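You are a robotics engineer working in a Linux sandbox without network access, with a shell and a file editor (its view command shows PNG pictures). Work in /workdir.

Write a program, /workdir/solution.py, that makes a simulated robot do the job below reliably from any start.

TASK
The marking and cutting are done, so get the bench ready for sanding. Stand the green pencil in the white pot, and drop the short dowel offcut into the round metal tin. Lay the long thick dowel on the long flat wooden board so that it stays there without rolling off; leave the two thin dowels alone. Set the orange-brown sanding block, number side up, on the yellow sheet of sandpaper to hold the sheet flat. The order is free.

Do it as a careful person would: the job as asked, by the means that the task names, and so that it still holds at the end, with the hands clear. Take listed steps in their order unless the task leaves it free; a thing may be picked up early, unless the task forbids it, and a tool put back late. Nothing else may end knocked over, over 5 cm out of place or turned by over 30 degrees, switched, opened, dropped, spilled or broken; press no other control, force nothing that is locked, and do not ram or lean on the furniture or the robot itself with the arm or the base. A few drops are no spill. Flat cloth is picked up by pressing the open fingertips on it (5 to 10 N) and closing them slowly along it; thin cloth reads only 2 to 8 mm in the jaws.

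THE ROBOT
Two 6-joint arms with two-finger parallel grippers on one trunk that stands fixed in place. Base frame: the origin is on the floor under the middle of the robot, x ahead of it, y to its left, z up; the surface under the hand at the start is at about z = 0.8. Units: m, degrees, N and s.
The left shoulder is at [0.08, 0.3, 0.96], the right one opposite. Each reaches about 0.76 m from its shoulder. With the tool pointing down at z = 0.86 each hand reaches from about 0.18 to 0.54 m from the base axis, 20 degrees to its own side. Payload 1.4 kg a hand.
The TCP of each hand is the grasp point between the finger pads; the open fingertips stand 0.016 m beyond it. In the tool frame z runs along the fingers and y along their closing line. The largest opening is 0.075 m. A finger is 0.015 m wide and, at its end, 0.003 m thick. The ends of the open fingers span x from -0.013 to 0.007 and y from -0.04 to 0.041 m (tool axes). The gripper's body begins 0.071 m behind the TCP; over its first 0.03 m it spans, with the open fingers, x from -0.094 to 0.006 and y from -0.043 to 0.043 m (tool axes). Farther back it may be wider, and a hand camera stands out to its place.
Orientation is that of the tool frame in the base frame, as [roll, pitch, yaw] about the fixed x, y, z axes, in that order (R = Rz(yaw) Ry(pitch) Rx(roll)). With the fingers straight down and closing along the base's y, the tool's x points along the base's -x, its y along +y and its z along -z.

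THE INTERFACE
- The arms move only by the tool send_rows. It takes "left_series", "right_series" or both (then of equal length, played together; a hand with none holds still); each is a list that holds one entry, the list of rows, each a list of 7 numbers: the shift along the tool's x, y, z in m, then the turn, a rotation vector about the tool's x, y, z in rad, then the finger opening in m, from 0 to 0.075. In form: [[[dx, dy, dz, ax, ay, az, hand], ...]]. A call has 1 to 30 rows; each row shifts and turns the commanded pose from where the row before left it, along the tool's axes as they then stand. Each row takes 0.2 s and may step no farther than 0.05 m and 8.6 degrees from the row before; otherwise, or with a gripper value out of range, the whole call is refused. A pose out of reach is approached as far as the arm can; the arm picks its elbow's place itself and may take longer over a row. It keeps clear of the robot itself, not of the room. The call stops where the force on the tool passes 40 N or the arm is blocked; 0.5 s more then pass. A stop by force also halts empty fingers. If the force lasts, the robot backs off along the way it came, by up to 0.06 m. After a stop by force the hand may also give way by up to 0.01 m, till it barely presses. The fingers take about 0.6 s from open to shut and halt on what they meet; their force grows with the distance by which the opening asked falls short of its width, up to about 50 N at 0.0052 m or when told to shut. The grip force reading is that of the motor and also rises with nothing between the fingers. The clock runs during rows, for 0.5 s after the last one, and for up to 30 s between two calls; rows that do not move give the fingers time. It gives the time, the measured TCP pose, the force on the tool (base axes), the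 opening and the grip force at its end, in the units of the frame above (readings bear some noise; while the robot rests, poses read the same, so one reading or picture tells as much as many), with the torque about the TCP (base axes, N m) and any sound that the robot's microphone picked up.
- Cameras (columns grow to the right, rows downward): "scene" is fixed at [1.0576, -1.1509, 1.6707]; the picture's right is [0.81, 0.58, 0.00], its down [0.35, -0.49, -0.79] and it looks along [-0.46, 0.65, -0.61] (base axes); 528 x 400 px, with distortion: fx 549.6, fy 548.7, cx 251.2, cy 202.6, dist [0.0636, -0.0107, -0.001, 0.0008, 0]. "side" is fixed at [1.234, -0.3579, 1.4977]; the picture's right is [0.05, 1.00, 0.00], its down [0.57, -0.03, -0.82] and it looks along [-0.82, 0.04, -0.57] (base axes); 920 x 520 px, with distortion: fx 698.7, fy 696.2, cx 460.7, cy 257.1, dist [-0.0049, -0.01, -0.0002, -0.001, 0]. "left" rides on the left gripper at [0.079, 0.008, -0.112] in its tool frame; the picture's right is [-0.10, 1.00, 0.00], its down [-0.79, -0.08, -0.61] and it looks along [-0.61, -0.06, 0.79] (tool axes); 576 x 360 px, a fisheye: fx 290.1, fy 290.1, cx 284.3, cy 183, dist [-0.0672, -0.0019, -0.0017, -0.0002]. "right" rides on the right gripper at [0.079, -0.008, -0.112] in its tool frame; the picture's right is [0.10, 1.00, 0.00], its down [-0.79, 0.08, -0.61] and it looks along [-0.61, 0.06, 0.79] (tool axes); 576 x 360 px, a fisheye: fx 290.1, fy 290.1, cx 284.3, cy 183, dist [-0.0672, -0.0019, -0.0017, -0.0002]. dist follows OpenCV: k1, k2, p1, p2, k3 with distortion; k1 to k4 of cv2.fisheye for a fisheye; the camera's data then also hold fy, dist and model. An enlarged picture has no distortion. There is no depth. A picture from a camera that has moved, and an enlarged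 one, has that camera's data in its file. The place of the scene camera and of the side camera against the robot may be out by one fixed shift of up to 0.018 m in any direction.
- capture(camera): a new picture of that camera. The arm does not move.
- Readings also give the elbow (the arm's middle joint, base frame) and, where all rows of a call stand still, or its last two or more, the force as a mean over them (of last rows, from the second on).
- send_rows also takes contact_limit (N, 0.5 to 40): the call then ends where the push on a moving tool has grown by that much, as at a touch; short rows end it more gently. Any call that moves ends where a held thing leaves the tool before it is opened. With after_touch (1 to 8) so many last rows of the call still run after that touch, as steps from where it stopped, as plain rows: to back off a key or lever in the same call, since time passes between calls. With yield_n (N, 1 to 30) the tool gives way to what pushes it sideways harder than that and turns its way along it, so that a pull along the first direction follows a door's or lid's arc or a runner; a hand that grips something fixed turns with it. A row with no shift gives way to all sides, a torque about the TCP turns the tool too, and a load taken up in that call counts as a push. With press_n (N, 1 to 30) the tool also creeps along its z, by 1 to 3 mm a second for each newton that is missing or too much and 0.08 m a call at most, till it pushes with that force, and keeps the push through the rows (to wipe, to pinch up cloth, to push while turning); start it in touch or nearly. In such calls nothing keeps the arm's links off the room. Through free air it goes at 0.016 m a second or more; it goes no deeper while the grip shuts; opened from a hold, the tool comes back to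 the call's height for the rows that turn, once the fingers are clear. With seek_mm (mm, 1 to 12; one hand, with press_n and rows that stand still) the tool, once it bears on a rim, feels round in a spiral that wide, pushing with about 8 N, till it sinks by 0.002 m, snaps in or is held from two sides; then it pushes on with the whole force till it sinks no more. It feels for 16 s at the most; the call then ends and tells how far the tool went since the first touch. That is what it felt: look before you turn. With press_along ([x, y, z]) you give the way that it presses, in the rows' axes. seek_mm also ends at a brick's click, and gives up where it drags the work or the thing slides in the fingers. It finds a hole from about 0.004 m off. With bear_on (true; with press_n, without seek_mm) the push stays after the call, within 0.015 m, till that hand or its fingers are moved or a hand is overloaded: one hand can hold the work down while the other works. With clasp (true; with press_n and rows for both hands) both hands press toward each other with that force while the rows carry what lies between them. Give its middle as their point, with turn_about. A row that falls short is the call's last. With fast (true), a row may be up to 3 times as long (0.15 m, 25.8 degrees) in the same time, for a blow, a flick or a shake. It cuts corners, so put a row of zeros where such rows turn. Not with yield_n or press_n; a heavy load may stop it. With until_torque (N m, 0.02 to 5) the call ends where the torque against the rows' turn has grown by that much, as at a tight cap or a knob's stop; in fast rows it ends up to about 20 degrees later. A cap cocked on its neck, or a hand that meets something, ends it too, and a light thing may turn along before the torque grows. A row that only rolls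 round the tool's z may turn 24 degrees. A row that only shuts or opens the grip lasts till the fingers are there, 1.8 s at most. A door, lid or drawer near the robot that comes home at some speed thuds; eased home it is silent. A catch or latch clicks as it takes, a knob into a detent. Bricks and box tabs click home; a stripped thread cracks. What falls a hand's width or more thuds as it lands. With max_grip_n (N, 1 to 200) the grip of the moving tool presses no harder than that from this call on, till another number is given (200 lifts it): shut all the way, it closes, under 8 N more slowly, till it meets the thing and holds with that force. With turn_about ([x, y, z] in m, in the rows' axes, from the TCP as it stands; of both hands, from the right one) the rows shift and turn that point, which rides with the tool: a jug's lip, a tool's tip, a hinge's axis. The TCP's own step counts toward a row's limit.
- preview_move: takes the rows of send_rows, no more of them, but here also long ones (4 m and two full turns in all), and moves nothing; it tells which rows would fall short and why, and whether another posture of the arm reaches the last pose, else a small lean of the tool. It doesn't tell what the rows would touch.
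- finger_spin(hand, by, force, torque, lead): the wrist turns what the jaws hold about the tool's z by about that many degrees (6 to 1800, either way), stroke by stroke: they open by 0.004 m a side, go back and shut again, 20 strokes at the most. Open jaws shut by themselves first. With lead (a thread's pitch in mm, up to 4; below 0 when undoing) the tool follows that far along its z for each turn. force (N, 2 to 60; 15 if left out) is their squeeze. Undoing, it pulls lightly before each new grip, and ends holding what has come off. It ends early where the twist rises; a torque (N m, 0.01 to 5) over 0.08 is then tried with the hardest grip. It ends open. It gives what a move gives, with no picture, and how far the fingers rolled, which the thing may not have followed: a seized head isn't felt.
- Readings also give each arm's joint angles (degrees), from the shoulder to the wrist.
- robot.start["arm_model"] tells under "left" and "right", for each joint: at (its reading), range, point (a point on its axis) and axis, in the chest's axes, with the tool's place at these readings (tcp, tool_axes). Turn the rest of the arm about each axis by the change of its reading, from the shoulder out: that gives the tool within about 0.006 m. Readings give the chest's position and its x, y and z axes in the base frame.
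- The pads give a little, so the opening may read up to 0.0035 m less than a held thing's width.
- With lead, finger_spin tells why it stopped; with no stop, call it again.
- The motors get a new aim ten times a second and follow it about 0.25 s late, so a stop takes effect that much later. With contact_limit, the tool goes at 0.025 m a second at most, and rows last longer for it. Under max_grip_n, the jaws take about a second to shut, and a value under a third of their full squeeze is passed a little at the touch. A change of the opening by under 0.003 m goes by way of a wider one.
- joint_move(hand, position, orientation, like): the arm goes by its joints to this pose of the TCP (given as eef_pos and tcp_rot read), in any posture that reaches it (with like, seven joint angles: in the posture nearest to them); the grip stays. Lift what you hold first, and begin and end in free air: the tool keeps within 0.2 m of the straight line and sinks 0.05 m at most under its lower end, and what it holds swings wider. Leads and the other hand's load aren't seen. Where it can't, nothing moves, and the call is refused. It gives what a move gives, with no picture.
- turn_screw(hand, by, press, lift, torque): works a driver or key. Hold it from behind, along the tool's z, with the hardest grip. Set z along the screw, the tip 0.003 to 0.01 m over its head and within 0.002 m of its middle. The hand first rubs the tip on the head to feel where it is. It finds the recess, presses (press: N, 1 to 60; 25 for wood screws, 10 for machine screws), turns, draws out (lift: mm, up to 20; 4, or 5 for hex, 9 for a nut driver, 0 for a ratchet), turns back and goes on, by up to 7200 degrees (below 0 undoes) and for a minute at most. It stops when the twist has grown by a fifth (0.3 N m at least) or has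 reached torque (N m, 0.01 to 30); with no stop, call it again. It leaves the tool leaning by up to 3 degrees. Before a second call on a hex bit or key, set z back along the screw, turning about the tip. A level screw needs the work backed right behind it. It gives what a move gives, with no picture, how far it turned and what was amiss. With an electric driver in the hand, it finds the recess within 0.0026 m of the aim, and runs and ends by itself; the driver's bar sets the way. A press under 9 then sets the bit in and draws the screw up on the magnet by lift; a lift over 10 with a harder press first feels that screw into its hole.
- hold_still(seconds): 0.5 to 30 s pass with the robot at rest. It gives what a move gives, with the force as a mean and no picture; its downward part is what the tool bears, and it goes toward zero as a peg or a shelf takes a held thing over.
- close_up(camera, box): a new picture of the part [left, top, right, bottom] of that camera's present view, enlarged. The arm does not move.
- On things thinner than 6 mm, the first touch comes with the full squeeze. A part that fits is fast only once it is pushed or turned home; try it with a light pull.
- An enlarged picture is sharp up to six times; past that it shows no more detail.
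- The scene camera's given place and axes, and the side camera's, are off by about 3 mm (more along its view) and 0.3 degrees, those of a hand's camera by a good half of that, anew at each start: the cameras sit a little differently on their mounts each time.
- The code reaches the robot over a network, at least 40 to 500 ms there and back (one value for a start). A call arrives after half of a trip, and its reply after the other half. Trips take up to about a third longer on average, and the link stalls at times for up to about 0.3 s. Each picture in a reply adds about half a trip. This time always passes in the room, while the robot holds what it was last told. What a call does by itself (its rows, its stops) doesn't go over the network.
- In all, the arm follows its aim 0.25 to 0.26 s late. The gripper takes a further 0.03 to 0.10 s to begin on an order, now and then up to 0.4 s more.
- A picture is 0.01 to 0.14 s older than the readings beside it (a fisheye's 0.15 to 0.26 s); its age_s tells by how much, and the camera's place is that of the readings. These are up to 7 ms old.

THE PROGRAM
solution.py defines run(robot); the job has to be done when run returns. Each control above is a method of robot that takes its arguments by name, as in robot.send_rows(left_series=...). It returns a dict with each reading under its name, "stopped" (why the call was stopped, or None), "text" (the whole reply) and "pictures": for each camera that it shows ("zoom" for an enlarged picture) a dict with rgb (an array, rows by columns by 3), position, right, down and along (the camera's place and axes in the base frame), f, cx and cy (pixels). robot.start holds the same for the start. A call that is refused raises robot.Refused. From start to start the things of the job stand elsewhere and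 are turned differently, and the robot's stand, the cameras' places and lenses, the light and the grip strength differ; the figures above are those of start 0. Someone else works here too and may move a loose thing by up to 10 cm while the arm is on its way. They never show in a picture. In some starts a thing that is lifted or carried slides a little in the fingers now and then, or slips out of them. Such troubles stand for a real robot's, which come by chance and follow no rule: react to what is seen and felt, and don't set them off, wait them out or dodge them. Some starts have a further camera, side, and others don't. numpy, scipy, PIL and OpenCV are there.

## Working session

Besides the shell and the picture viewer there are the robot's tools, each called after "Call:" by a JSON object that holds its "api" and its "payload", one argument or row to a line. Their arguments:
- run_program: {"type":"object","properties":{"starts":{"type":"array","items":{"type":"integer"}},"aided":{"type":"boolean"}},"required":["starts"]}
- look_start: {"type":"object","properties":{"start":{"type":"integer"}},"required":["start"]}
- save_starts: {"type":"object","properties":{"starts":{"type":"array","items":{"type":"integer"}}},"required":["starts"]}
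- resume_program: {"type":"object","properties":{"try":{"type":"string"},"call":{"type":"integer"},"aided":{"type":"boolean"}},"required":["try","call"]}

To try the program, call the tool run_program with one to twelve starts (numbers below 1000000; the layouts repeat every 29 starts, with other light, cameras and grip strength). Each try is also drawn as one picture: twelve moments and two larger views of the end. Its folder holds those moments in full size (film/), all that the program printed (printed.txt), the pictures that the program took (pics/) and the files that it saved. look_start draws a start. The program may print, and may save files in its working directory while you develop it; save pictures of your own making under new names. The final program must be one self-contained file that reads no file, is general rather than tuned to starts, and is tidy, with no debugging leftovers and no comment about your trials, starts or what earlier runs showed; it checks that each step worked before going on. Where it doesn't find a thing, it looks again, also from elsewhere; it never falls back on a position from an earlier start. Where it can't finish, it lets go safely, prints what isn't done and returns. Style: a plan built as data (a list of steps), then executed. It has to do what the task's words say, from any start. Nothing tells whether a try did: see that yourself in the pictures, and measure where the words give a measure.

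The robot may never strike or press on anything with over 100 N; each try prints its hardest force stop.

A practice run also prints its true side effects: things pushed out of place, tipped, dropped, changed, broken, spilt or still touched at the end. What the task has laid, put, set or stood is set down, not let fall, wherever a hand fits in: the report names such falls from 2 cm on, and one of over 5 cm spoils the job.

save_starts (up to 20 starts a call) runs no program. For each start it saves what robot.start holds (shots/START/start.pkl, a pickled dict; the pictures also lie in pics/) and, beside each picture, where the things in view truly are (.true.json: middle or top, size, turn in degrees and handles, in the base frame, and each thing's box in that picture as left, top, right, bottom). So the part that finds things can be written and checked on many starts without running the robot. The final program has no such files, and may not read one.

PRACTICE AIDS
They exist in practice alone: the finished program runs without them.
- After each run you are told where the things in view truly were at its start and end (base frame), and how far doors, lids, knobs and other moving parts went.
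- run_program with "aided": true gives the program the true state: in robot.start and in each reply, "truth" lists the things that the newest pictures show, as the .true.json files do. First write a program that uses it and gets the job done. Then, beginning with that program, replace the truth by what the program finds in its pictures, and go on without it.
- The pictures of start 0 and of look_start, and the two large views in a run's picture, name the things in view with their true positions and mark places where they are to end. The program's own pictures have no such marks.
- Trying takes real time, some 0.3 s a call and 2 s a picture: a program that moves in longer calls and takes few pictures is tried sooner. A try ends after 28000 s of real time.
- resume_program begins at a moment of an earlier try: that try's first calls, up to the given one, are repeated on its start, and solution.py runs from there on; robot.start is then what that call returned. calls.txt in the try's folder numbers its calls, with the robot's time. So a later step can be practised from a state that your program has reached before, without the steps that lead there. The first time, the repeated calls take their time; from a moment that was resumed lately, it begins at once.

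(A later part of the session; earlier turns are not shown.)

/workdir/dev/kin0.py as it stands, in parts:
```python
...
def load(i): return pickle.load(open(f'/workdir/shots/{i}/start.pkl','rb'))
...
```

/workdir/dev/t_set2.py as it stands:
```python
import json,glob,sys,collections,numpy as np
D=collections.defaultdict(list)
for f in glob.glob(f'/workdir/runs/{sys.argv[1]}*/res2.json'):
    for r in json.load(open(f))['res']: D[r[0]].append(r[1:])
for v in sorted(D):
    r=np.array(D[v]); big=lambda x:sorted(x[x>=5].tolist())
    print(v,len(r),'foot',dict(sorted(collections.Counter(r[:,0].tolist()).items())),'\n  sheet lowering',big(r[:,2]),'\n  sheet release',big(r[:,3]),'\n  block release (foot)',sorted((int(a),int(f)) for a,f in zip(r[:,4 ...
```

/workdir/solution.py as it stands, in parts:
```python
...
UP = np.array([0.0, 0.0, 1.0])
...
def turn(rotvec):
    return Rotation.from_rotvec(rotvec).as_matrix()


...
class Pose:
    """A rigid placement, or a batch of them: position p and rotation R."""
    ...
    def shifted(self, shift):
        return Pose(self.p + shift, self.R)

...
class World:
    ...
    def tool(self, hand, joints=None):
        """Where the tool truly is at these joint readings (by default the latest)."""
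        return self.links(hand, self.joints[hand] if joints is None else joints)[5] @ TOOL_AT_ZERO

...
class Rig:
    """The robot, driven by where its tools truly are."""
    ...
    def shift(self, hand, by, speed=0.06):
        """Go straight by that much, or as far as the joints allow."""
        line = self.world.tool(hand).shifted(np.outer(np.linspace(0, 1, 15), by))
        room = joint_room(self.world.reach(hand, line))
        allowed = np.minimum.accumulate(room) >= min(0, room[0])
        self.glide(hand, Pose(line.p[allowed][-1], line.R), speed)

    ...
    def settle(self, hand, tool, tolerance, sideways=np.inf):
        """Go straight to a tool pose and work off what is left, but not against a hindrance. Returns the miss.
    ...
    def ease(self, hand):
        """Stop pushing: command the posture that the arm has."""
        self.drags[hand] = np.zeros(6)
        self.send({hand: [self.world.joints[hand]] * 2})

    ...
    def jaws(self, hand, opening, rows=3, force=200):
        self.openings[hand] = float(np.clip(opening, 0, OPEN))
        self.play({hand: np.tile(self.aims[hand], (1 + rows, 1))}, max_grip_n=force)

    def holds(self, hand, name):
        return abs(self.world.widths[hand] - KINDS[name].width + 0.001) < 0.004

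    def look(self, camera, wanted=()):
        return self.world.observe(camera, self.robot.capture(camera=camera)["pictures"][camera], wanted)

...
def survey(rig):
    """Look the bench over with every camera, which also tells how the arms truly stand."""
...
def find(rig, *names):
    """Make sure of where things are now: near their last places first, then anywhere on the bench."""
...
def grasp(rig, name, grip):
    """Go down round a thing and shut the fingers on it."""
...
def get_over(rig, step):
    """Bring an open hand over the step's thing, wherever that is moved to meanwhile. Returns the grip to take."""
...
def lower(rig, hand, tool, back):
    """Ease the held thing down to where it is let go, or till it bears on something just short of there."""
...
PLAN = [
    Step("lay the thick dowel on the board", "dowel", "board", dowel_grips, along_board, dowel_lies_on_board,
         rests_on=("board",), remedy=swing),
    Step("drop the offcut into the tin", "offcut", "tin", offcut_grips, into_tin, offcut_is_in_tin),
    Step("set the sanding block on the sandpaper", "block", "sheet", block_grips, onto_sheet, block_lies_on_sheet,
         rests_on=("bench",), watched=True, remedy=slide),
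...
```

Call:
{"api": "run_program", "payload": {
  "starts": [335,345,347,348,352,355],
  "aided": true
}}

```text
start 335: the program ran to its end; ended at 743 s after 504 calls; force stops 0; side effects: sandpaper was pushed out of place; picture: runs/042_start335/film.png
truly, at the start (base frame, m): pencil middle [0.512, -0.416, 0.804], turned -106.0 degrees; pen pot middle [0.622, -0.64, 0.85], turned -112.0 degrees; dowel end middle [0.683, -0.431, 0.815], turned 58.0 degrees; scrap tin middle [0.635, -0.307, 0.835], turned -127.0 degrees; thick four-spot dowel middle [0.45, -0.38, 0.816], turned 90.0 degrees; backer board top top [0.331, -0.382, 0.838], turned 93.0 degrees; coarse sanding block middle [0.488, 0.088, 0.816], turned -6.0 degrees; sandpaper sheet middle [0.57, -0.16, 0.8], its own corners [[0.649, -0.204, 0.8], [0.629, -0.091, 0.8], [0.491, -0.115, 0.8], [0.511, -0.229, 0.8]], 100% lying open; tape measure middle [0.34, 0.27, 0.833], turned 110.0 degrees; sander switch middle [0.451, 0.457, 0.887], slid to 0.0 (shut 0.0, open 0.016); palm sander middle [0.415, 0.474, 0.867], turned 164.0 degrees; battery pack middle [0.339, 0.518, 0.885], turned 162.0 degrees; backer board middle [0.331, -0.382, 0.819], turned 93.0 degrees; fine sanding block middle [0.7, 0.28, 0.816], turned 82.0 degrees; cordless drill middle [0.399, -0.908, 0.936], turned -62.0 degrees; battery pack middle [0.398, -0.906, 0.823], turned -62.0 degrees
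truly, at the end (base frame, m): pencil middle [0.512, -0.416, 0.804], turned -106.0 degrees; pen pot middle [0.622, -0.64, 0.85], turned -112.0 degrees; dowel end middle [0.683, -0.431, 0.815], turned 58.0 degrees; scrap tin middle [0.635, -0.307, 0.835], turned -127.0 degrees; thick four-spot dowel middle [0.311, -0.384, 0.854], turned 94.0 degrees; backer board top top [0.331, -0.382, 0.838], turned 93.0 degrees; coarse sanding block middle [0.477, -0.187, 0.816], turned 11.0 degrees; sandpaper sheet middle [0.481, -0.186, 0.8], its own corners [[0.543, -0.252, 0.8], [0.558, -0.138, 0.8], [0.42, -0.12, 0.801], [0.404, -0.234, 0.8]], 100% lying open; tape measure middle [0.34, 0.27, 0.833], turned 110.0 degrees; backer board middle [0.331, -0.382, 0.819], turned 93.0 degrees; sander switch middle [0.451, 0.457, 0.887], slid to 0.0 (shut 0.0, open 0.016); battery pack middle [0.339, 0.518, 0.885], turned 162.0 degrees; thin dowel middle [0.747, -0.29, 0.808], turned 90.0 degrees; palm sander middle [0.415, 0.474, 0.867], turned 164.0 degrees; thin dowel middle [0.786, -0.32, 0.808], turned 90.0 degrees
truly, parts that move: sander switch slides from 0 (shut) to 16 (open) mm: 0 at the start, 0 to 0 on the way, 0 at the end; drill direction switch slides from -6 (shut) to 6 (open) mm: 6 at the start, 6 to 6 on the way, 6 at the end
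40.0 35 !ValueError('wandered')

start 345: the program ran to its end; ended at 784 s after 263 calls; force stops 0; side effects: rod was pushed out of place; rod was pushed out of place; sanding block was dropped, not set down; coarse sanding block was let fall 8 cm into its place; picture: runs/042_start345/film.png
truly, at the start (base frame, m): pencil middle [0.456, -0.341, 0.804], turned 100.0 degrees; pen pot middle [0.501, -0.674, 0.85], turned 143.0 degrees; dowel end middle [0.551, -0.482, 0.815], turned 37.0 degrees; scrap tin middle [0.571, -0.369, 0.835], turned 12.0 degrees; thick four-spot dowel middle [0.387, -0.355, 0.816], turned 91.0 degrees; backer board top top [0.281, -0.382, 0.838], turned 93.0 degrees; coarse sanding block middle [0.568, 0.092, 0.816], turned -151.0 degrees; sandpaper sheet middle [0.52, -0.16, 0.8], its own corners [[0.599, -0.204, 0.8], [0.579, -0.091, 0.8], [0.441, -0.115, 0.8], [0.461, -0.229, 0.8]], 100% lying open; tape measure middle [0.29, 0.27, 0.833], turned 110.0 degrees; sander switch middle [0.401, 0.457, 0.887], slid to 0.0 (shut 0.0, open 0.016); palm sander middle [0.365, 0.474, 0.867], turned 164.0 degrees; battery pack middle [0.289, 0.518, 0.885], turned 162.0 degrees; fine sanding block middle [0.65, 0.28, 0.816], turned 82.0 degrees; backer board middle [0.281, -0.382, 0.819], turned 93.0 degrees; cordless drill middle [0.349, -0.908, 0.936], turned -62.0 degrees; drill direction switch middle [0.351, -0.9, 0.962], slid to 0.006 (shut -0.006, open 0.006)
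truly, at the end (base frame, m): pencil middle [0.456, -0.341, 0.804], turned 100.0 degrees; pen pot middle [0.501, -0.674, 0.85], turned 143.0 degrees; dowel end middle [0.551, -0.482, 0.815], turned 37.0 degrees; scrap tin middle [0.571, -0.369, 0.835], turned 12.0 degrees; thick four-spot dowel middle [0.281, -0.383, 0.854], turned 93.0 degrees; backer board top top [0.281, -0.382, 0.838], turned 93.0 degrees; coarse sanding block middle [0.756, -0.169, 0.832], turned 37.0 degrees; sandpaper sheet middle [0.52, -0.16, 0.8], its own corners [[0.599, -0.204, 0.8], [0.579, -0.091, 0.8], [0.441, -0.115, 0.8], [0.461, -0.229, 0.8]], 100% lying open; thin dowel middle [0.732, -0.29, 0.808], turned 90.0 degrees; thin dowel middle [0.758, -0.319, 0.808], turned 90.0 degrees; tape measure middle [0.29, 0.27, 0.833], turned 110.0 degrees; palm sander middle [0.365, 0.474, 0.867], turned 164.0 degrees; backer board middle [0.281, -0.382, 0.819], turned 93.0 degrees; fine sanding block middle [0.65, 0.28, 0.816], turned 82.0 degrees
truly, parts that move: sander switch slides from 0 (shut) to 16 (open) mm: 0 at the start, 0 to 0 on the way, 0 at the end; drill direction switch slides from -6 (shut) to 6 (open) mm: 6 at the start, 6 to 6 on the way, 6 at the end
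38.0 0 !!!!!!!!!!!!!!!!!!!!!!!!!!!!!!!!!!!!!!!!!!!!!!!!!!!!!!!!!!!!

start 347: the program ran to its end; ended at 277 s after 150 calls; force stops 0; side effects: sanding block is still touched; picture: runs/042_start347/film.png
truly, at the start (base frame, m): pencil middle [0.501, -0.429, 0.804], turned 85.0 degrees; pen pot middle [0.644, -0.598, 0.85], turned 96.0 degrees; dowel end middle [0.571, -0.594, 0.815], turned 84.0 degrees; scrap tin middle [0.619, -0.363, 0.835], turned 53.0 degrees; thick four-spot dowel middle [0.45, -0.38, 0.816], turned 90.0 degrees; backer board top top [0.331, -0.382, 0.838], turned 93.0 degrees; coarse sanding block middle [0.526, 0.036, 0.816], turned 90.0 degrees; sandpaper sheet middle [0.57, -0.16, 0.8], its own corners [[0.649, -0.204, 0.8], [0.629, -0.091, 0.8], [0.491, -0.115, 0.8], [0.511, -0.229, 0.8]], 100% lying open; tape measure middle [0.34, 0.27, 0.833], turned 110.0 degrees; sander switch middle [0.451, 0.457, 0.887], slid to 0.0 (shut 0.0, open 0.016); palm sander middle [0.415, 0.474, 0.867], turned 164.0 degrees; battery pack middle [0.339, 0.518, 0.885], turned 162.0 degrees; backer board middle [0.331, -0.382, 0.819], turned 93.0 degrees; fine sanding block middle [0.7, 0.28, 0.816], turned 82.0 degrees; cordless drill middle [0.399, -0.908, 0.936], turned -62.0 degrees; battery pack middle [0.398, -0.906, 0.823], turned -62.0 degrees
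truly, at the end (base frame, m): pencil middle [0.501, -0.429, 0.804], turned 85.0 degrees; pen pot middle [0.644, -0.598, 0.85], turned 96.0 degrees; dowel end middle [0.571, -0.594, 0.815], turned 84.0 degrees; scrap tin middle [0.619, -0.363, 0.835], turned 53.0 degrees; thick four-spot dowel middle [0.332, -0.382, 0.854], turned 93.0 degrees; backer board top top [0.331, -0.382, 0.838], turned 93.0 degrees; coarse sanding block middle [0.562, -0.158, 0.823], turned 10.0 degrees; sandpaper sheet middle [0.561, -0.157, 0.8], its own corners [[0.638, -0.205, 0.8], [0.623, -0.091, 0.8], [0.484, -0.109, 0.8], [0.499, -0.223, 0.8]], 100% lying open; thin dowel middle [0.747, -0.29, 0.808], turned 90.0 degrees; tape measure middle [0.34, 0.27, 0.833], turned 110.0 degrees; thin dowel middle [0.786, -0.32, 0.808], turned 90.0 degrees; battery pack middle [0.339, 0.518, 0.885], turned 162.0 degrees; palm sander middle [0.415, 0.474, 0.867], turned 164.0 degrees; backer board middle [0.331, -0.382, 0.819], turned 93.0 degrees
truly, parts that move: sander switch slides from 0 (shut) to 16 (open) mm: 0 at the start, 0 to 0 on the way, 0 at the end; drill direction switch slides from -6 (shut) to 6 (open) mm: 6 at the start, 6 to 6 on the way, 6 at the end
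52.0 4 ValueError('tipped C')

start 348: the program ran to its end; ended at 529 s after 351 calls; force stops 0; side effects: sanding block tipped; sandpaper was pushed out of place; sanding block is still touched; picture: runs/042_start348/film.png
truly, at the start (base frame, m): pencil middle [0.525, -0.286, 0.804], turned -82.0 degrees; pen pot middle [0.561, -0.638, 0.85], turned -158.0 degrees; dowel end middle [0.548, -0.509, 0.815], turned -111.0 degrees; scrap tin middle [0.623, -0.327, 0.835], turned -22.0 degrees; thick four-spot dowel middle [0.45, -0.33, 0.816], turned 90.0 degrees; backer board top top [0.331, -0.332, 0.838], turned 93.0 degrees; coarse sanding block middle [0.553, 0.095, 0.816], turned 18.0 degrees; sandpaper sheet middle [0.57, -0.11, 0.8], its own corners [[0.649, -0.154, 0.8], [0.629, -0.041, 0.8], [0.491, -0.065, 0.8], [0.511, -0.179, 0.8]], 100% lying open; tape measure middle [0.34, 0.32, 0.833], turned 110.0 degrees; backer board middle [0.331, -0.332, 0.819], turned 93.0 degrees; sander switch middle [0.451, 0.507, 0.887], slid to 0.0 (shut 0.0, open 0.016); palm sander middle [0.415, 0.524, 0.867], turned 164.0 degrees; battery pack middle [0.339, 0.568, 0.885], turned 162.0 degrees; fine sanding block middle [0.7, 0.33, 0.816], turned 82.0 degrees; thin dowel middle [0.747, -0.24, 0.808], turned 90.0 degrees; thin dowel middle [0.786, -0.27, 0.808], turned 90.0 degrees
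truly, at the end (base frame, m): pencil middle [0.525, -0.286, 0.804], turned -82.0 degrees; pen pot middle [0.561, -0.638, 0.85], turned -158.0 degrees; dowel end middle [0.548, -0.509, 0.815], turned -111.0 degrees; scrap tin middle [0.623, -0.327, 0.835], turned -22.0 degrees; thick four-spot dowel middle [0.331, -0.331, 0.854], turned 93.0 degrees; backer board top top [0.331, -0.332, 0.838], turned 93.0 degrees; coarse sanding block middle [0.553, -0.13, 0.834], turned 3.0 degrees; sandpaper sheet middle [0.503, -0.124, 0.8], its own corners [[0.584, -0.166, 0.8], [0.56, -0.053, 0.8], [0.423, -0.082, 0.8], [0.446, -0.195, 0.8]], 100% lying open; tape measure middle [0.34, 0.32, 0.833], turned 110.0 degrees; backer board middle [0.331, -0.332, 0.819], turned 93.0 degrees; thin dowel middle [0.747, -0.24, 0.808], turned 90.0 degrees; sander switch middle [0.451, 0.507, 0.887], slid to 0.0 (shut 0.0, open 0.016); thin dowel middle [0.786, -0.27, 0.808], turned 90.0 degrees; battery pack middle [0.339, 0.568, 0.885], turned 162.0 degrees; palm sander middle [0.415, 0.524, 0.867], turned 164.0 degrees
truly, parts that move: sander switch slides from 0 (shut) to 16 (open) mm: 0 at the start, 0 to 0 on the way, 0 at the end; drill direction switch slides from -6 (shut) to 6 (open) mm: 6 at the start, 6 to 6 on the way, 6 at the end
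39.0 22 ValueError('tipped B')

start 352: the program ran to its end; ended at 544 s after 319 calls; force stops 0; side effects: sandpaper was pushed out of place; picture: runs/042_start352/film.png
truly, at the start (base frame, m): pencil middle [0.466, -0.316, 0.804], turned -90.0 degrees; pen pot middle [0.539, -0.66, 0.85], turned 46.0 degrees; dowel end middle [0.525, -0.365, 0.815], turned 159.0 degrees; scrap tin middle [0.603, -0.263, 0.835], turned -56.0 degrees; thick four-spot dowel middle [0.4, -0.33, 0.816], turned 90.0 degrees; backer board top top [0.281, -0.332, 0.838], turned 93.0 degrees; coarse sanding block middle [0.473, 0.158, 0.816], turned 4.0 degrees; sandpaper sheet middle [0.52, -0.11, 0.8], its own corners [[0.599, -0.154, 0.8], [0.579, -0.041, 0.8], [0.441, -0.065, 0.8], [0.461, -0.179, 0.8]], 100% lying open; tape measure middle [0.29, 0.32, 0.833], turned 110.0 degrees; backer board middle [0.281, -0.332, 0.819], turned 93.0 degrees; sander switch middle [0.401, 0.507, 0.887], slid to 0.0 (shut 0.0, open 0.016); palm sander middle [0.365, 0.524, 0.867], turned 164.0 degrees; fine sanding block middle [0.65, 0.33, 0.816], turned 82.0 degrees; battery pack middle [0.289, 0.568, 0.885], turned 162.0 degrees; thin dowel middle [0.697, -0.24, 0.808], turned 90.0 degrees; thin dowel middle [0.736, -0.27, 0.808], turned 90.0 degrees
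truly, at the end (base frame, m): pencil middle [0.466, -0.316, 0.804], turned -90.0 degrees; pen pot middle [0.539, -0.66, 0.85], turned 46.0 degrees; dowel end middle [0.525, -0.365, 0.815], turned 159.0 degrees; scrap tin middle [0.603, -0.263, 0.835], turned -56.0 degrees; thick four-spot dowel middle [0.282, -0.333, 0.854], turned 94.0 degrees; backer board top top [0.281, -0.332, 0.838], turned 93.0 degrees; coarse sanding block middle [0.456, -0.053, 0.816], turned -11.0 degrees; sandpaper sheet middle [0.448, -0.055, 0.8], its own corners [[0.534, -0.082, 0.8], [0.49, 0.024, 0.8], [0.361, -0.029, 0.801], [0.405, -0.135, 0.8]], 100% lying open; backer board middle [0.281, -0.332, 0.819], turned 93.0 degrees; thin dowel middle [0.697, -0.24, 0.808], turned 90.0 degrees; thin dowel middle [0.736, -0.27, 0.808], turned 90.0 degrees; tape measure middle [0.29, 0.32, 0.833], turned 110.0 degrees; fine sanding block middle [0.65, 0.33, 0.816], turned 82.0 degrees
truly, parts that move: sander switch slides from 0 (shut) to 16 (open) mm: 0 at the start, 0 to 0 on the way, 0 at the end; drill direction switch slides from -6 (shut) to 6 (open) mm: 6 at the start, 6 to 6 on the way, 6 at the end
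40.0 18 ValueError('wandered')

start 355: the program ran to its end; ended at 736 s after 507 calls; force stops 0; side effects: sandpaper was pushed out of place; picture: runs/042_start355/film.png
truly, at the start (base frame, m): pencil middle [0.484, -0.411, 0.804], turned 74.0 degrees; pen pot middle [0.549, -0.708, 0.85], turned 169.0 degrees; dowel end middle [0.536, -0.529, 0.815], turned 25.0 degrees; scrap tin middle [0.593, -0.436, 0.835], turned 179.0 degrees; thick four-spot dowel middle [0.4, -0.43, 0.816], turned 90.0 degrees; backer board top top [0.281, -0.432, 0.838], turned 93.0 degrees; coarse sanding block middle [0.496, 0.008, 0.816], turned 11.0 degrees; sandpaper sheet middle [0.52, -0.21, 0.8], its own corners [[0.599, -0.254, 0.8], [0.579, -0.141, 0.8], [0.441, -0.165, 0.8], [0.461, -0.279, 0.8]], 100% lying open; sander switch middle [0.401, 0.407, 0.887], slid to 0.0 (shut 0.0, open 0.016); palm sander middle [0.365, 0.424, 0.867], turned 164.0 degrees; tape measure middle [0.29, 0.22, 0.833], turned 110.0 degrees; battery pack middle [0.289, 0.468, 0.885], turned 162.0 degrees; backer board middle [0.281, -0.432, 0.819], turned 93.0 degrees; fine sanding block middle [0.65, 0.23, 0.816], turned 82.0 degrees; cordless drill middle [0.349, -0.958, 0.936], turned -62.0 degrees; battery pack middle [0.348, -0.956, 0.823], turned -62.0 degrees
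truly, at the end (base frame, m): pencil middle [0.484, -0.411, 0.804], turned 74.0 degrees; pen pot middle [0.549, -0.708, 0.85], turned 169.0 degrees; dowel end middle [0.536, -0.529, 0.815], turned 25.0 degrees; scrap tin middle [0.593, -0.436, 0.835], turned 179.0 degrees; thick four-spot dowel middle [0.281, -0.43, 0.854], turned 93.0 degrees; backer board top top [0.281, -0.432, 0.838], turned 93.0 degrees; coarse sanding block middle [0.459, -0.278, 0.816], turned 11.0 degrees; sandpaper sheet middle [0.458, -0.276, 0.8], its own corners [[0.548, -0.278, 0.8], [0.477, -0.188, 0.8], [0.367, -0.274, 0.8], [0.438, -0.365, 0.8]], 100% lying open; backer board middle [0.281, -0.432, 0.819], turned 93.0 degrees; sander switch middle [0.401, 0.407, 0.887], slid to 0.0 (shut 0.0, open 0.016); battery pack middle [0.289, 0.468, 0.885], turned 162.0 degrees; tape measure middle [0.29, 0.22, 0.833], turned 110.0 degrees; palm sander middle [0.365, 0.424, 0.867], turned 164.0 degrees; thin dowel middle [0.697, -0.34, 0.808], turned 90.0 degrees; thin dowel middle [0.736, -0.37, 0.808], turned 90.0 degrees; fine sanding block middle [0.65, 0.23, 0.816], turned 82.0 degrees
truly, parts that move: sander switch slides from 0 (shut) to 16 (open) mm: 0 at the start, 0 to 0 on the way, 0 at the end; drill direction switch slides from -6 (shut) to 6 (open) mm: 6 at the start, 6 to 6 on the way, 6 at the end
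15.0 36 ValueError('wandered')
```

```bash
cd /workdir; python3 dev/t_set2.py 042; sed -n 1,140p runs/042_start345/calls.txt | cut -c1-150 | tail -75; ls runs/042_start345/pics | tail -30
```

```text
A 38 foot {0: 16, 1: 5, 2: 4, 3: 4, 4: 7, 5: 2} 
  sheet lowering [] 
  sheet release [8] 
  block release (foot) [(5, 4), (6, 2), (10, 4), (23, 4)] yaw [] tipped 0
B 39 foot {0: 3, 1: 2, 2: 3, 3: 10, 4: 7, 5: 7, 6: 2, 7: 2, 8: 3} 
  sheet lowering [9] 
  sheet release [5, 7, 9, 10, 10, 12, 13] 
  block release (foot) [(5, 3), (5, 4), (5, 5), (7, 3), (8, 0), (8, 1), (8, 4), (11, 3), (12, 2), (13, 4), (20, 7), (48, 3)] yaw [5, 5, 7] tipped 1
C 38 foot {0: 1, 1: 1, 2: 2, 3: 2, 4: 2, 5: 2, 6: 4, 7: 9, 8: 6, 9: 6, 10: 2, 12: 1} 
  sheet lowering [20] 
  sheet release [14, 25] 
  block release (foot) [(10, 7), (13, 6), (22, 8)] yaw [] tipped 1
66 151.5 s send_rows
67 152.8 s send_rows
68 154.8 s send_rows
69 155.9 s send_rows
70 157.9 s send_rows
71 158.1 s capture
72 163.7 s send_rows
73 163.9 s capture
74 164.9 s capture
75 166.9 s send_rows
76 168.8 s send_rows
77 171.0 s send_rows
78 172.2 s send_rows
79 172.4 s capture
80 175.4 s send_rows
81 178.0 s send_rows
82 179.3 s send_rows
83 186.1 s send_rows
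84 190.5 s send_rows
85 194.8 s send_rows
86 196.7 s send_rows
87 197.8 s send_rows
88 203.6 s send_rows
89 207.7 s send_rows
90 208.8 s send_rows
91 213.6 s send_rows
92 217.5 s send_rows
93 218.7 s send_rows
94 224.0 s send_rows
95 227.3 s send_rows
96 228.4 s send_rows
97 234.0 s send_rows
98 237.0 s send_rows
99 238.1 s send_rows
100 243.9 s send_rows
101 247.8 s send_rows
102 249.0 s send_rows
103 254.0 s send_rows
104 257.7 s send_rows
105 258.8 s send_rows
106 263.8 s send_rows
107 267.5 s send_rows
108 268.6 s send_rows
109 273.2 s send_rows
110 277.9 s send_rows
111 279.1 s send_rows
112 284.4 s send_rows
113 287.8 s send_rows
114 289.0 s send_rows
115 294.1 s send_rows
116 297.3 s send_rows
117 298.5 s send_rows
118 304.7 s send_rows
119 308.3 s send_rows
120 309.5 s send_rows
121 315.2 s send_rows
122 317.9 s send_rows
123 319.0 s send_rows
124 325.2 s send_rows
125 328.2 s send_rows
126 329.4 s send_rows
127 335.2 s send_rows
128 338.8 s send_rows
129 339.9 s send_rows
130 345.3 s send_rows
131 348.9 s send_rows
132 350.1 s send_rows
133 355.5 s send_rows
134 358.3 s send_rows
135 359.5 s send_rows
136 365.1 s send_rows
137 368.2 s send_rows
138 369.4 s send_rows
139 374.7 s send_rows
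140 377.6 s send_rows
049_right.json
049_right.png
050_scene.json
050_scene.png
053_right.json
053_right.png
054_scene.json
054_scene.png
063_right.json
063_right.png
067_scene.json
067_scene.png
069_scene.json
069_scene.png
070_scene.json
070_scene.png
074_right.json
074_right.png
076_right.json
076_right.png
079_right.json
079_right.png
088_right.json
088_right.png
091_right.json
091_right.png
092_scene.json
092_scene.png
097_right.json
097_right.png
```

View /workdir/runs/042_start345/film.png

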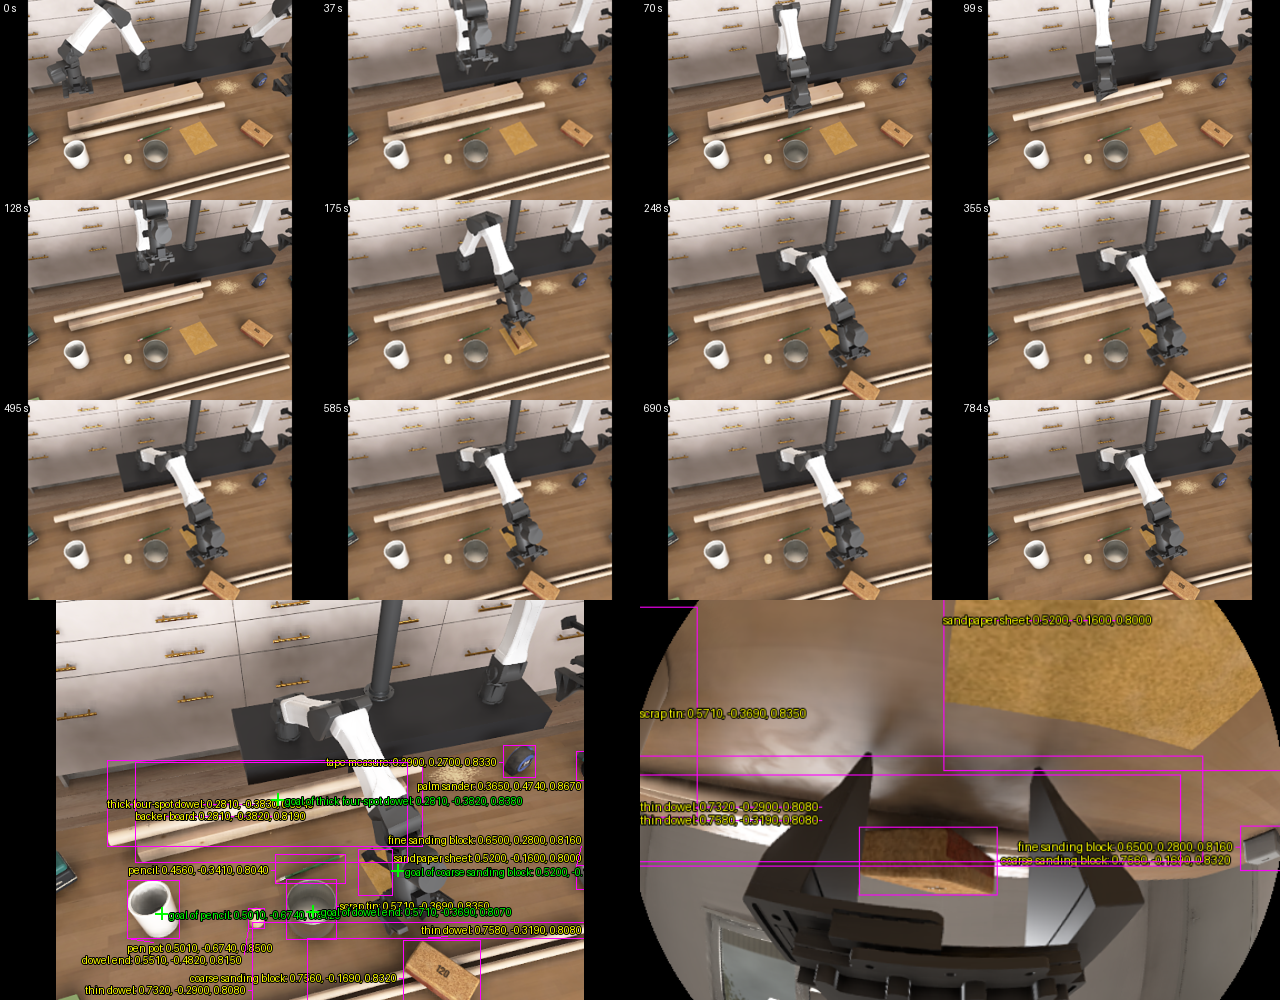

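```bash
cd /workdir; cat dev/exp_release.py; echo ------; cat dev/exp_set.py; echo -----; for d in runs/0*; do if [ -f $d/res.json ] || [ -f $d/res2.json ]; then echo -n "$d "; fi; done; python3 - <<'E'
import json,glob
for f in sorted(glob.glob('/workdir/runs/04[12]*/res2.json')):
    d=json.load(open(f)); print(f.split('/')[-2],d['tilt'],len(d['res']),[r for r in d['res'] if r[5]>=15 or r[7]>10 or r[6]>10])
E
```

```text
def _truth(rig):
    r=_LOG[-1][2] if _LOG[-1][0]!='look' else _LOG[-2][2]
    t=[t for t in r.get('truth',[]) if t['name']=='coarse sanding block']; return t[0] if t else None
def _exp(robot):
    rig=Rig(robot); survey(rig); w=rig.world; step=PLAN[2]; carry_out(rig,PLAN[0]); res={k:[] for k in 'ABC'}; hand=None
    def rows(hand,op,n,**k):
        rig.openings[hand]=op; r=robot.send_rows(**{hand+'_series':[[[0,0,0,0,0,0,op]]*n]},**k); rig.note(r); return r
    for cyc in range(45):
        v='ABC'[cyc%3]
        try:
            if hand is None:
                hand=pick(rig,step); c=choose_spot(w,step,hand,w.loads[hand][1]); rig.travel(hand,w.reach(hand,c.tool.shifted(c.back))); lower(rig,hand,c.tool,c.back); rig.look('scene')
                tool=c.tool; w.lose_hold(hand); rows(hand,.075,5); rig.look('scene')
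            r=rows(hand,0.,8,max_grip_n=12 if v=='B' else 200); g=r[hand+'_grasp_force']
            if not rig.holds(hand,'block'): raise Trouble('miss')
            rig.shift(hand,UP*.015); lower(rig,hand,tool,UP*.015); a=_truth(rig)
            rows(hand,.075 if v=='C' else .070,8); b=_truth(rig); d=np.linalg.norm((np.array(b['centre'])-a['centre'])[:2])*1e3
            res[v].append(int(round(d)))
            if d>6 or b.get('tilt',0)>10: print('kick',v,cyc,a,b,g); raise Trouble('kick')
        except Trouble as t:
            print(t); 
            if hand: rows(hand,.075,5,max_grip_n=200)
            clear_hands(rig); hand=None
            if 'cannot' in str(t): break
    print(res, 'tool tilt',np.degrees(np.arccos(-tool.R[2,2])).round())
_run=_exp
------

def run(robot):
    rig=Rig(robot); w=rig.world; last=[robot.start]; on=rig.note
    def note(r): last[0]=r; on(r)
    rig.note=note
    def get(n):
        t=last[0]["truth"]; t=t["things"] if isinstance(t,dict) else t
        return [x for x in t if x["name"]==n][0]
    blk=lambda:get("coarse sanding block"); B=lambda:np.array(blk()["centre"]); S=lambda:np.array(get("sandpaper sheet")["centre"])
    n=lambda d:int(round(np.linalg.norm(d[:2])*1e3)); res={}; rng=np.random.default_rng(int(abs(w.joints['left'].sum())*1e6))
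    try:
        survey(rig); step=PLAN[2]; carry_out(rig,PLAN[0]); hand=pick(rig,step)
        c=choose_spot(w,step,hand,w.loads[hand][1]); rig.travel(hand,w.reach(hand,c.tool.shifted(c.back)))
        for cam in (hand,'scene','side'): rig.look(cam,['block'])
        c=choose_spot(w,step,hand,w.loads[hand][1]); bring_close(rig,hand,c.tool,c.back); lower(rig,hand,c.tool.shifted(-UP*.003),c.back)
        R0=c.tool.R; rig.look(hand); rig.jaws(hand,0.,4,8); foot=blk()['foot_top_z'][0]; off=w.tool(hand).p-B(); w.loads[hand]=None; rig.jaws(hand,.07,8,8); home=S()
        print(hand,'tilt',np.degrees(np.arccos(-R0[2,2])).round())
        for cyc in range(VARIANT_CYCLES):
            v=VARIANTS[cyc%len(VARIANTS)]; gap,mode=v; s0=S()
            rig.jaws(hand,.075,2); rig.settle(hand,Pose(B()+off,R0),.002); rig.jaws(hand,0.,5)
            if not rig.holds(hand,'block'): raise Trouble('miss')
            rig.ease(hand); t0=w.tool(hand); b0=B(); rig.shift(hand,UP*.022)
            aim=t0.shifted((S()-b0)*[1,1,0]); tilt=turn(t0.R[:,1]*np.radians(rng.normal(0,1.2))); centre=b0+(aim.p-t0.p)
            aim=Pose(centre+tilt@(aim.p-centre),tilt@aim.R)
            rig.settle(hand,aim.shifted(UP*.02),.003); rig.settle(hand,aim.shifted(UP*.014),.009)
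            dz=(B()[2]-.8165)-(w.tool(hand).p[2]-aim.p[2]); aim=aim.shifted(UP*(gap/1e3-dz+rng.normal(0,.002)))
            s1=S(); ease=rig.ease
            if mode!='ease': rig.ease=lambda h:None
            if mode=='once': rig.glide(hand,aim,.02)
            else: lower(rig,hand,aim,UP*.042)
            rig.ease=ease; f=round((blk()['foot_top_z'][0]-.8)*1e3); b2,s2=B(),S()
            rig.jaws(hand,0.,4,8); rig.jaws(hand,.07,8,8)
            res.setdefault(v,[]).append((f,n(s1-s0),n(s2-s1),n(S()-s2),n(B()-b2)))
            if blk()['tilt']>10: raise Trouble('tipped')
            if n(S()-home)>70: raise Trouble('wandered')
    except Exception as t: print('END',repr(t))
    import json; json.dump({str(k):v for k,v in res.items()},open('res.json','w'))
    for v,r in res.items():
        r=np.array(r); print(v,len(r),'sheet moves >=4:',sorted((r[:,2]+r[:,3])[r[:,2]+r[:,3]>=4].tolist()),'block>=4',sorted(r[r[:,4]>=4,4].tolist()),'lift>=4',sorted(r[r[:,1]>=4,1].tolist()))
VARIANTS=[(3,'ease'),(-2,'ease'),(-2,'keep'),(-6,'once')]
VARIANT_CYCLES=72
-----
runs/033_start228 runs/033_start229 runs/033_start231 runs/033_start235 runs/033_start236 runs/033_start270 runs/041_start335 runs/041_start345 runs/041_start347 runs/041_start348 runs/041_start352 runs/041_start355 runs/042_start335 runs/042_start345 runs/042_start347 runs/042_start348 runs/042_start352 runs/042_start355 041_start335 51.0 15 [['A', 2, 4, 0, 2, 15, 62, 90, 1]]
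041_start345 40.0 51 [['C', 0, 0, 4, 2, 4, 6, 90, 4]]
041_start347 39.0 40 [['C', 0, 4, 2, 11, 61, 17, 90, 1]]
041_start348 40.0 24 [['D', 0, 4, 1, 1, 86, 20, 0, 9], ['B', 0, 1, 1, 9, 37, 1, 0, 0], ['A', 0, 1, 0, 3, 19, 4, 38, 1]]
041_start352 40.0 21 [['B', 3, 4, 0, 0, 7, 3, 29, 1]]
041_start355 15.0 4 [['B', 5, 0, 0, 0, 1, 2, 25, 3]]
042_start335 40.0 35 [['C', 8, 2, 0, 25, 22, 1, 0, 3], ['A', 4, 1, 0, 8, 23, 2, 0, 0]]
042_start345 38.0 0 []
042_start347 52.0 4 [['C', 3, 3, 0, 3, 0, 0, 13, 1]]
042_start348 39.0 22 [['B', 7, 1, 0, 1, 20, 1, 0, 0], ['B', 3, 2, 0, 9, 48, 7, 43, 4]]
042_start352 40.0 18 []
042_start355 15.0 36 []
```

```bash
cd /workdir; cat > dev/exp_set4.py <<'E'

def run(robot):
    rig=Rig(robot); w=rig.world; last=[robot.start]; on=rig.note
    def note(r): last[0]=r; on(r)
    rig.note=note
    def get(n): return [x for x in last[0]["truth"] if x["name"]==n][0]
    blk=lambda:get("coarse sanding block"); B=lambda:np.array(blk()["centre"])
    n=lambda d:int(round(np.linalg.norm(d[:2])*1e3)); res=[]; rng=np.random.default_rng(int(abs(w.joints['left'].sum())*1e6)); tilt0=None; end=''
    try:
        survey(rig); step=PLAN[2]; find(rig,'block','sheet'); g=get_over(rig,step); hand=g.hand; grasp(rig,'block',g); rig.look(hand)
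        R0=g.tool.R; off=w.tool(hand).p-B(); w.loads[hand]=None; rig.jaws(hand,.07,8,8); home=B()
        tilt0=float(np.degrees(np.arccos(-R0[2,2])).round())
        for cyc in range(45):
            v='A'
            try:
                rig.jaws(hand,.075,2); rig.settle(hand,Pose(B()+off,R0),.002); rig.jaws(hand,0.,5)
                if not rig.holds(hand,'block'): raise ValueError('miss')
                rig.ease(hand); t0=w.tool(hand); b0=B(); rig.shift(hand,UP*.022)
                aim=t0.shifted((home-b0)*[1,1,0]); tilt=turn(t0.R[:,1]*np.radians(rng.normal(0,1.)))
                centre=b0+(aim.p-t0.p); aim=Pose(centre+tilt@(aim.p-centre),tilt@aim.R)
                rig.settle(hand,aim.shifted(UP*.014),.009)
                if not rig.holds(hand,'block'): continue
                dz=(B()[2]-.8165)-(w.tool(hand).p[2]-aim.p[2]); aim=aim.shifted(UP*(rng.normal(0,.002)-dz))
                b1=B(); lower(rig,hand,aim.shifted(UP*.004),UP*.042); rig.jaws(hand,0.,4,8)
                f=round((blk()['foot_top_z'][0]-.8)*1e3); b2,y2=B(),blk()['yaw']
                rig.jaws(hand,.07,8,8)
                res.append((v,f,0,0,0,n(B()-b2),round(abs((blk()['yaw']-y2+180)%360-180)),blk()['tilt'],n(b2-b1)))
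            except Trouble as t: end+='!'; continue
            if blk()['tilt']>10: raise ValueError('tipped '+v)
    except Exception as t: end+=repr(t)
    import json; json.dump(dict(tilt=tilt0,res=res),open('res2.json','w')); print(tilt0,len(res),end)
E
cat parts/*.py dev/exp_set4.py > solution.py; python3 -c "import ast;ast.parse(open('/workdir/solution.py').read())"
```

```text
(no output)
```

Call:
{"api": "run_program", "payload": {
  "starts": [345,348,355],
  "aided": true
}}

```text
start 345: the program ran to its end; ended at 927 s after 582 calls; force stops 0; side effects: none; picture: runs/043_start345/film.png
truly, at the start (base frame, m): pencil middle [0.456, -0.341, 0.804], turned 100.0 degrees; pen pot middle [0.501, -0.674, 0.85], turned 143.0 degrees; dowel end middle [0.551, -0.482, 0.815], turned 37.0 degrees; scrap tin middle [0.571, -0.369, 0.835], turned 12.0 degrees; thick four-spot dowel middle [0.387, -0.355, 0.816], turned 91.0 degrees; backer board top top [0.281, -0.382, 0.838], turned 93.0 degrees; coarse sanding block middle [0.568, 0.092, 0.816], turned -151.0 degrees; sandpaper sheet middle [0.52, -0.16, 0.8], its own corners [[0.599, -0.204, 0.8], [0.579, -0.091, 0.8], [0.441, -0.115, 0.8], [0.461, -0.229, 0.8]], 100% lying open; tape measure middle [0.29, 0.27, 0.833], turned 110.0 degrees; sander switch middle [0.401, 0.457, 0.887], slid to 0.0 (shut 0.0, open 0.016); palm sander middle [0.365, 0.474, 0.867], turned 164.0 degrees; battery pack middle [0.289, 0.518, 0.885], turned 162.0 degrees; fine sanding block middle [0.65, 0.28, 0.816], turned 82.0 degrees; backer board middle [0.281, -0.382, 0.819], turned 93.0 degrees; cordless drill middle [0.349, -0.908, 0.936], turned -62.0 degrees; drill direction switch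 middle [0.351, -0.9, 0.962], slid to 0.006 (shut -0.006, open 0.006)
truly, at the end (base frame, m): pencil middle [0.456, -0.341, 0.804], turned 100.0 degrees; pen pot middle [0.501, -0.674, 0.85], turned 143.0 degrees; dowel end middle [0.551, -0.482, 0.815], turned 37.0 degrees; scrap tin middle [0.571, -0.369, 0.835], turned 12.0 degrees; thick four-spot dowel middle [0.387, -0.355, 0.816], turned 91.0 degrees; backer board top top [0.281, -0.382, 0.838], turned 93.0 degrees; coarse sanding block middle [0.564, 0.009, 0.816], turned -153.0 degrees; sandpaper sheet middle [0.52, -0.16, 0.8], its own corners [[0.599, -0.204, 0.8], [0.579, -0.091, 0.8], [0.441, -0.115, 0.8], [0.461, -0.229, 0.8]], 100% lying open; tape measure middle [0.29, 0.27, 0.833], turned 110.0 degrees; palm sander middle [0.365, 0.474, 0.867], turned 164.0 degrees; fine sanding block middle [0.65, 0.28, 0.816], turned 82.0 degrees; thin dowel middle [0.697, -0.29, 0.808], turned 90.0 degrees; thin dowel middle [0.736, -0.32, 0.808], turned 90.0 degrees
truly, parts that move: sander switch slides from 0 (shut) to 16 (open) mm: 0 at the start, 0 to 0 on the way, 0 at the end; drill direction switch slides from -6 (shut) to 6 (open) mm: 6 at the start, 6 to 6 on the way, 6 at the end
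30.0 45

start 348: the program ran to its end; ended at 924 s after 633 calls; force stops 0; side effects: none; picture: runs/043_start348/film.png
truly, at the start (base frame, m): pencil middle [0.525, -0.286, 0.804], turned -82.0 degrees; pen pot middle [0.561, -0.638, 0.85], turned -158.0 degrees; dowel end middle [0.548, -0.509, 0.815], turned -111.0 degrees; scrap tin middle [0.623, -0.327, 0.835], turned -22.0 degrees; thick four-spot dowel middle [0.45, -0.33, 0.816], turned 90.0 degrees; backer board top top [0.331, -0.332, 0.838], turned 93.0 degrees; coarse sanding block middle [0.553, 0.095, 0.816], turned 18.0 degrees; sandpaper sheet middle [0.57, -0.11, 0.8], its own corners [[0.649, -0.154, 0.8], [0.629, -0.041, 0.8], [0.491, -0.065, 0.8], [0.511, -0.179, 0.8]], 100% lying open; tape measure middle [0.34, 0.32, 0.833], turned 110.0 degrees; backer board middle [0.331, -0.332, 0.819], turned 93.0 degrees; sander switch middle [0.451, 0.507, 0.887], slid to 0.0 (shut 0.0, open 0.016); palm sander middle [0.415, 0.524, 0.867], turned 164.0 degrees; battery pack middle [0.339, 0.568, 0.885], turned 162.0 degrees; fine sanding block middle [0.7, 0.33, 0.816], turned 82.0 degrees; thin dowel middle [0.747, -0.24, 0.808], turned 90.0 degrees; thin dowel middle [0.786, -0.27, 0.808], turned 90.0 degrees
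truly, at the end (base frame, m): pencil middle [0.525, -0.286, 0.804], turned -82.0 degrees; pen pot middle [0.561, -0.638, 0.85], turned -158.0 degrees; dowel end middle [0.548, -0.509, 0.815], turned -111.0 degrees; scrap tin middle [0.623, -0.327, 0.835], turned -22.0 degrees; thick four-spot dowel middle [0.45, -0.33, 0.816], turned 90.0 degrees; backer board top top [0.331, -0.332, 0.838], turned 93.0 degrees; coarse sanding block middle [0.551, 0.093, 0.816], turned 19.0 degrees; sandpaper sheet middle [0.57, -0.11, 0.8], its own corners [[0.649, -0.154, 0.8], [0.629, -0.041, 0.8], [0.491, -0.065, 0.8], [0.511, -0.179, 0.8]], 100% lying open; tape measure middle [0.34, 0.32, 0.833], turned 110.0 degrees; fine sanding block middle [0.7, 0.33, 0.816], turned 82.0 degrees; sander switch middle [0.451, 0.507, 0.887], slid to 0.0 (shut 0.0, open 0.016); battery pack middle [0.339, 0.568, 0.885], turned 162.0 degrees; palm sander middle [0.415, 0.524, 0.867], turned 164.0 degrees; thin dowel middle [0.747, -0.24, 0.808], turned 90.0 degrees; thin dowel middle [0.786, -0.27, 0.808], turned 90.0 degrees
truly, parts that move: sander switch slides from 0 (shut) to 16 (open) mm: 0 at the start, 0 to 0 on the way, 0 at the end; drill direction switch slides from -6 (shut) to 6 (open) mm: 6 at the start, 6 to 6 on the way, 6 at the end
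40.0 40 !!!!!

start 355: the program ran to its end; ended at 752 s after 525 calls; force stops 0; side effects: none; picture: runs/043_start355/film.png
truly, at the start (base frame, m): pencil middle [0.484, -0.411, 0.804], turned 74.0 degrees; pen pot middle [0.549, -0.708, 0.85], turned 169.0 degrees; dowel end middle [0.536, -0.529, 0.815], turned 25.0 degrees; scrap tin middle [0.593, -0.436, 0.835], turned 179.0 degrees; thick four-spot dowel middle [0.4, -0.43, 0.816], turned 90.0 degrees; backer board top top [0.281, -0.432, 0.838], turned 93.0 degrees; coarse sanding block middle [0.496, 0.008, 0.816], turned 11.0 degrees; sandpaper sheet middle [0.52, -0.21, 0.8], its own corners [[0.599, -0.254, 0.8], [0.579, -0.141, 0.8], [0.441, -0.165, 0.8], [0.461, -0.279, 0.8]], 100% lying open; sander switch middle [0.401, 0.407, 0.887], slid to 0.0 (shut 0.0, open 0.016); palm sander middle [0.365, 0.424, 0.867], turned 164.0 degrees; tape measure middle [0.29, 0.22, 0.833], turned 110.0 degrees; battery pack middle [0.289, 0.468, 0.885], turned 162.0 degrees; backer board middle [0.281, -0.432, 0.819], turned 93.0 degrees; fine sanding block middle [0.65, 0.23, 0.816], turned 82.0 degrees; cordless drill middle [0.349, -0.958, 0.936], turned -62.0 degrees; battery pack middle [0.348, -0.956, 0.823], turned -62.0 degrees
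truly, at the end (base frame, m): pencil middle [0.484, -0.411, 0.804], turned 74.0 degrees; pen pot middle [0.549, -0.708, 0.85], turned 169.0 degrees; dowel end middle [0.536, -0.529, 0.815], turned 25.0 degrees; scrap tin middle [0.593, -0.436, 0.835], turned 179.0 degrees; thick four-spot dowel middle [0.4, -0.43, 0.816], turned 90.0 degrees; backer board top top [0.281, -0.432, 0.838], turned 93.0 degrees; coarse sanding block middle [0.497, 0.009, 0.816], turned 11.0 degrees; sandpaper sheet middle [0.52, -0.21, 0.8], its own corners [[0.599, -0.254, 0.8], [0.579, -0.141, 0.8], [0.441, -0.165, 0.8], [0.461, -0.279, 0.8]], 100% lying open; sander switch middle [0.401, 0.407, 0.887], slid to 0.0 (shut 0.0, open 0.016); battery pack middle [0.289, 0.468, 0.885], turned 162.0 degrees; tape measure middle [0.29, 0.22, 0.833], turned 110.0 degrees; palm sander middle [0.365, 0.424, 0.867], turned 164.0 degrees; fine sanding block middle [0.65, 0.23, 0.816], turned 82.0 degrees; thin dowel middle [0.697, -0.34, 0.808], turned 90.0 degrees
truly, parts that move: sander switch slides from 0 (shut) to 16 (open) mm: 0 at the start, 0 to 0 on the way, 0 at the end; drill direction switch slides from -6 (shut) to 6 (open) mm: 6 at the start, 6 to 6 on the way, 6 at the end
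15.0 45
```

```bash
cd /workdir; python3 dev/t_set2.py 043; python3 - <<'E'
import json,glob,collections
r=[x for f in sorted(glob.glob('/workdir/runs/043*/res2.json')) for x in json.load(open(f))['res']]
print(collections.Counter(x[5] for x in r))
r=[x for f in sorted(glob.glob('/workdir/runs/04[12]*/res2.json')) for x in json.load(open(f))['res']]
print(sorted(collections.Counter(x[5] for x in r).items()))
E
python3 - <<'E'
import pickle,glob,json
f=sorted(glob.glob('/workdir/shots/*/pics/*scene*.true.json'))[0]
d=json.load(open(f)); d=d['things'] if isinstance(d,dict) else d
for t in d:
    if 'sand' in t['name']: print(t)
E
```

```text
A 130 foot {0: 50, 1: 10, 2: 9, 3: 13, 4: 10, 5: 10, 6: 10, 7: 8, 8: 8, 9: 2} 
  sheet lowering [] 
  sheet release [] 
  block release (foot) [] yaw [] tipped 0
Counter({1: 63, 0: 60, 2: 6, 3: 1})
[(0, 151), (1, 67), (2, 7), (3, 6), (4, 6), (5, 5), (6, 3), (7, 4), (8, 4), (10, 2), (11, 2), (12, 2), (13, 2), (15, 1), (19, 1), (20, 1), (22, 1), (23, 1), (37, 1), (48, 1), (61, 1), (86, 1)]
{'name': 'coarse sanding block', 'centre': [0.553, 0.095, 0.816], 'size': [0.12, 0.064, 0.032], 'yaw': 18.0, 'tilt': 0, 'foot_top_z': [0.8, 0.832], 'box': [340, 141, 388, 168]}
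{'name': 'sandpaper sheet', 'centre': [0.57, -0.11, 0.8], 'corners': [[0.491, -0.065, 0.8], [0.511, -0.179, 0.8], [0.649, -0.154, 0.8], [0.629, -0.041, 0.8]], 'top_z': 0.801, 'own_corners': [[0.649, -0.154, 0.8], [0.629, -0.041, 0.8], [0.491, -0.065, 0.8], [0.511, -0.179, 0.8]], 'lies_open': 1.0, 'box': [300, 178, 366, 217]}
{'name': 'sander switch', 'centre': [0.451, 0.507, 0.887], 'handles': [[0.458, 0.503, 0.887]], 'moves': 'slides', 'axis': [0.42, 0.91, 0.0], 'now': 0.0, 'shut_open': [0.0, 0.016], 'box': [393, 68, 399, 73]}
{'name': 'palm sander', 'centre': [0.415, 0.524, 0.867], 'size': [0.135, 0.14, 0.128], 'yaw': 164.0, 'tilt': 90, 'foot_top_z': [0.8, 0.935], 'box': [368, 48, 405, 99]}
{'name': 'fine sanding block', 'centre': [0.7, 0.33, 0.816], 'size': [0.12, 0.064, 0.032], 'yaw': 82.0, 'tilt': 0, 'foot_top_z': [0.8, 0.832], 'box': [425, 119, 466, 150]}
```

```bash
cd /workdir; cp dev/final_b.py solution.py; md5sum solution.py
```

```text
8ea10f30c001e2492242cf444d0b6012  solution.py
```

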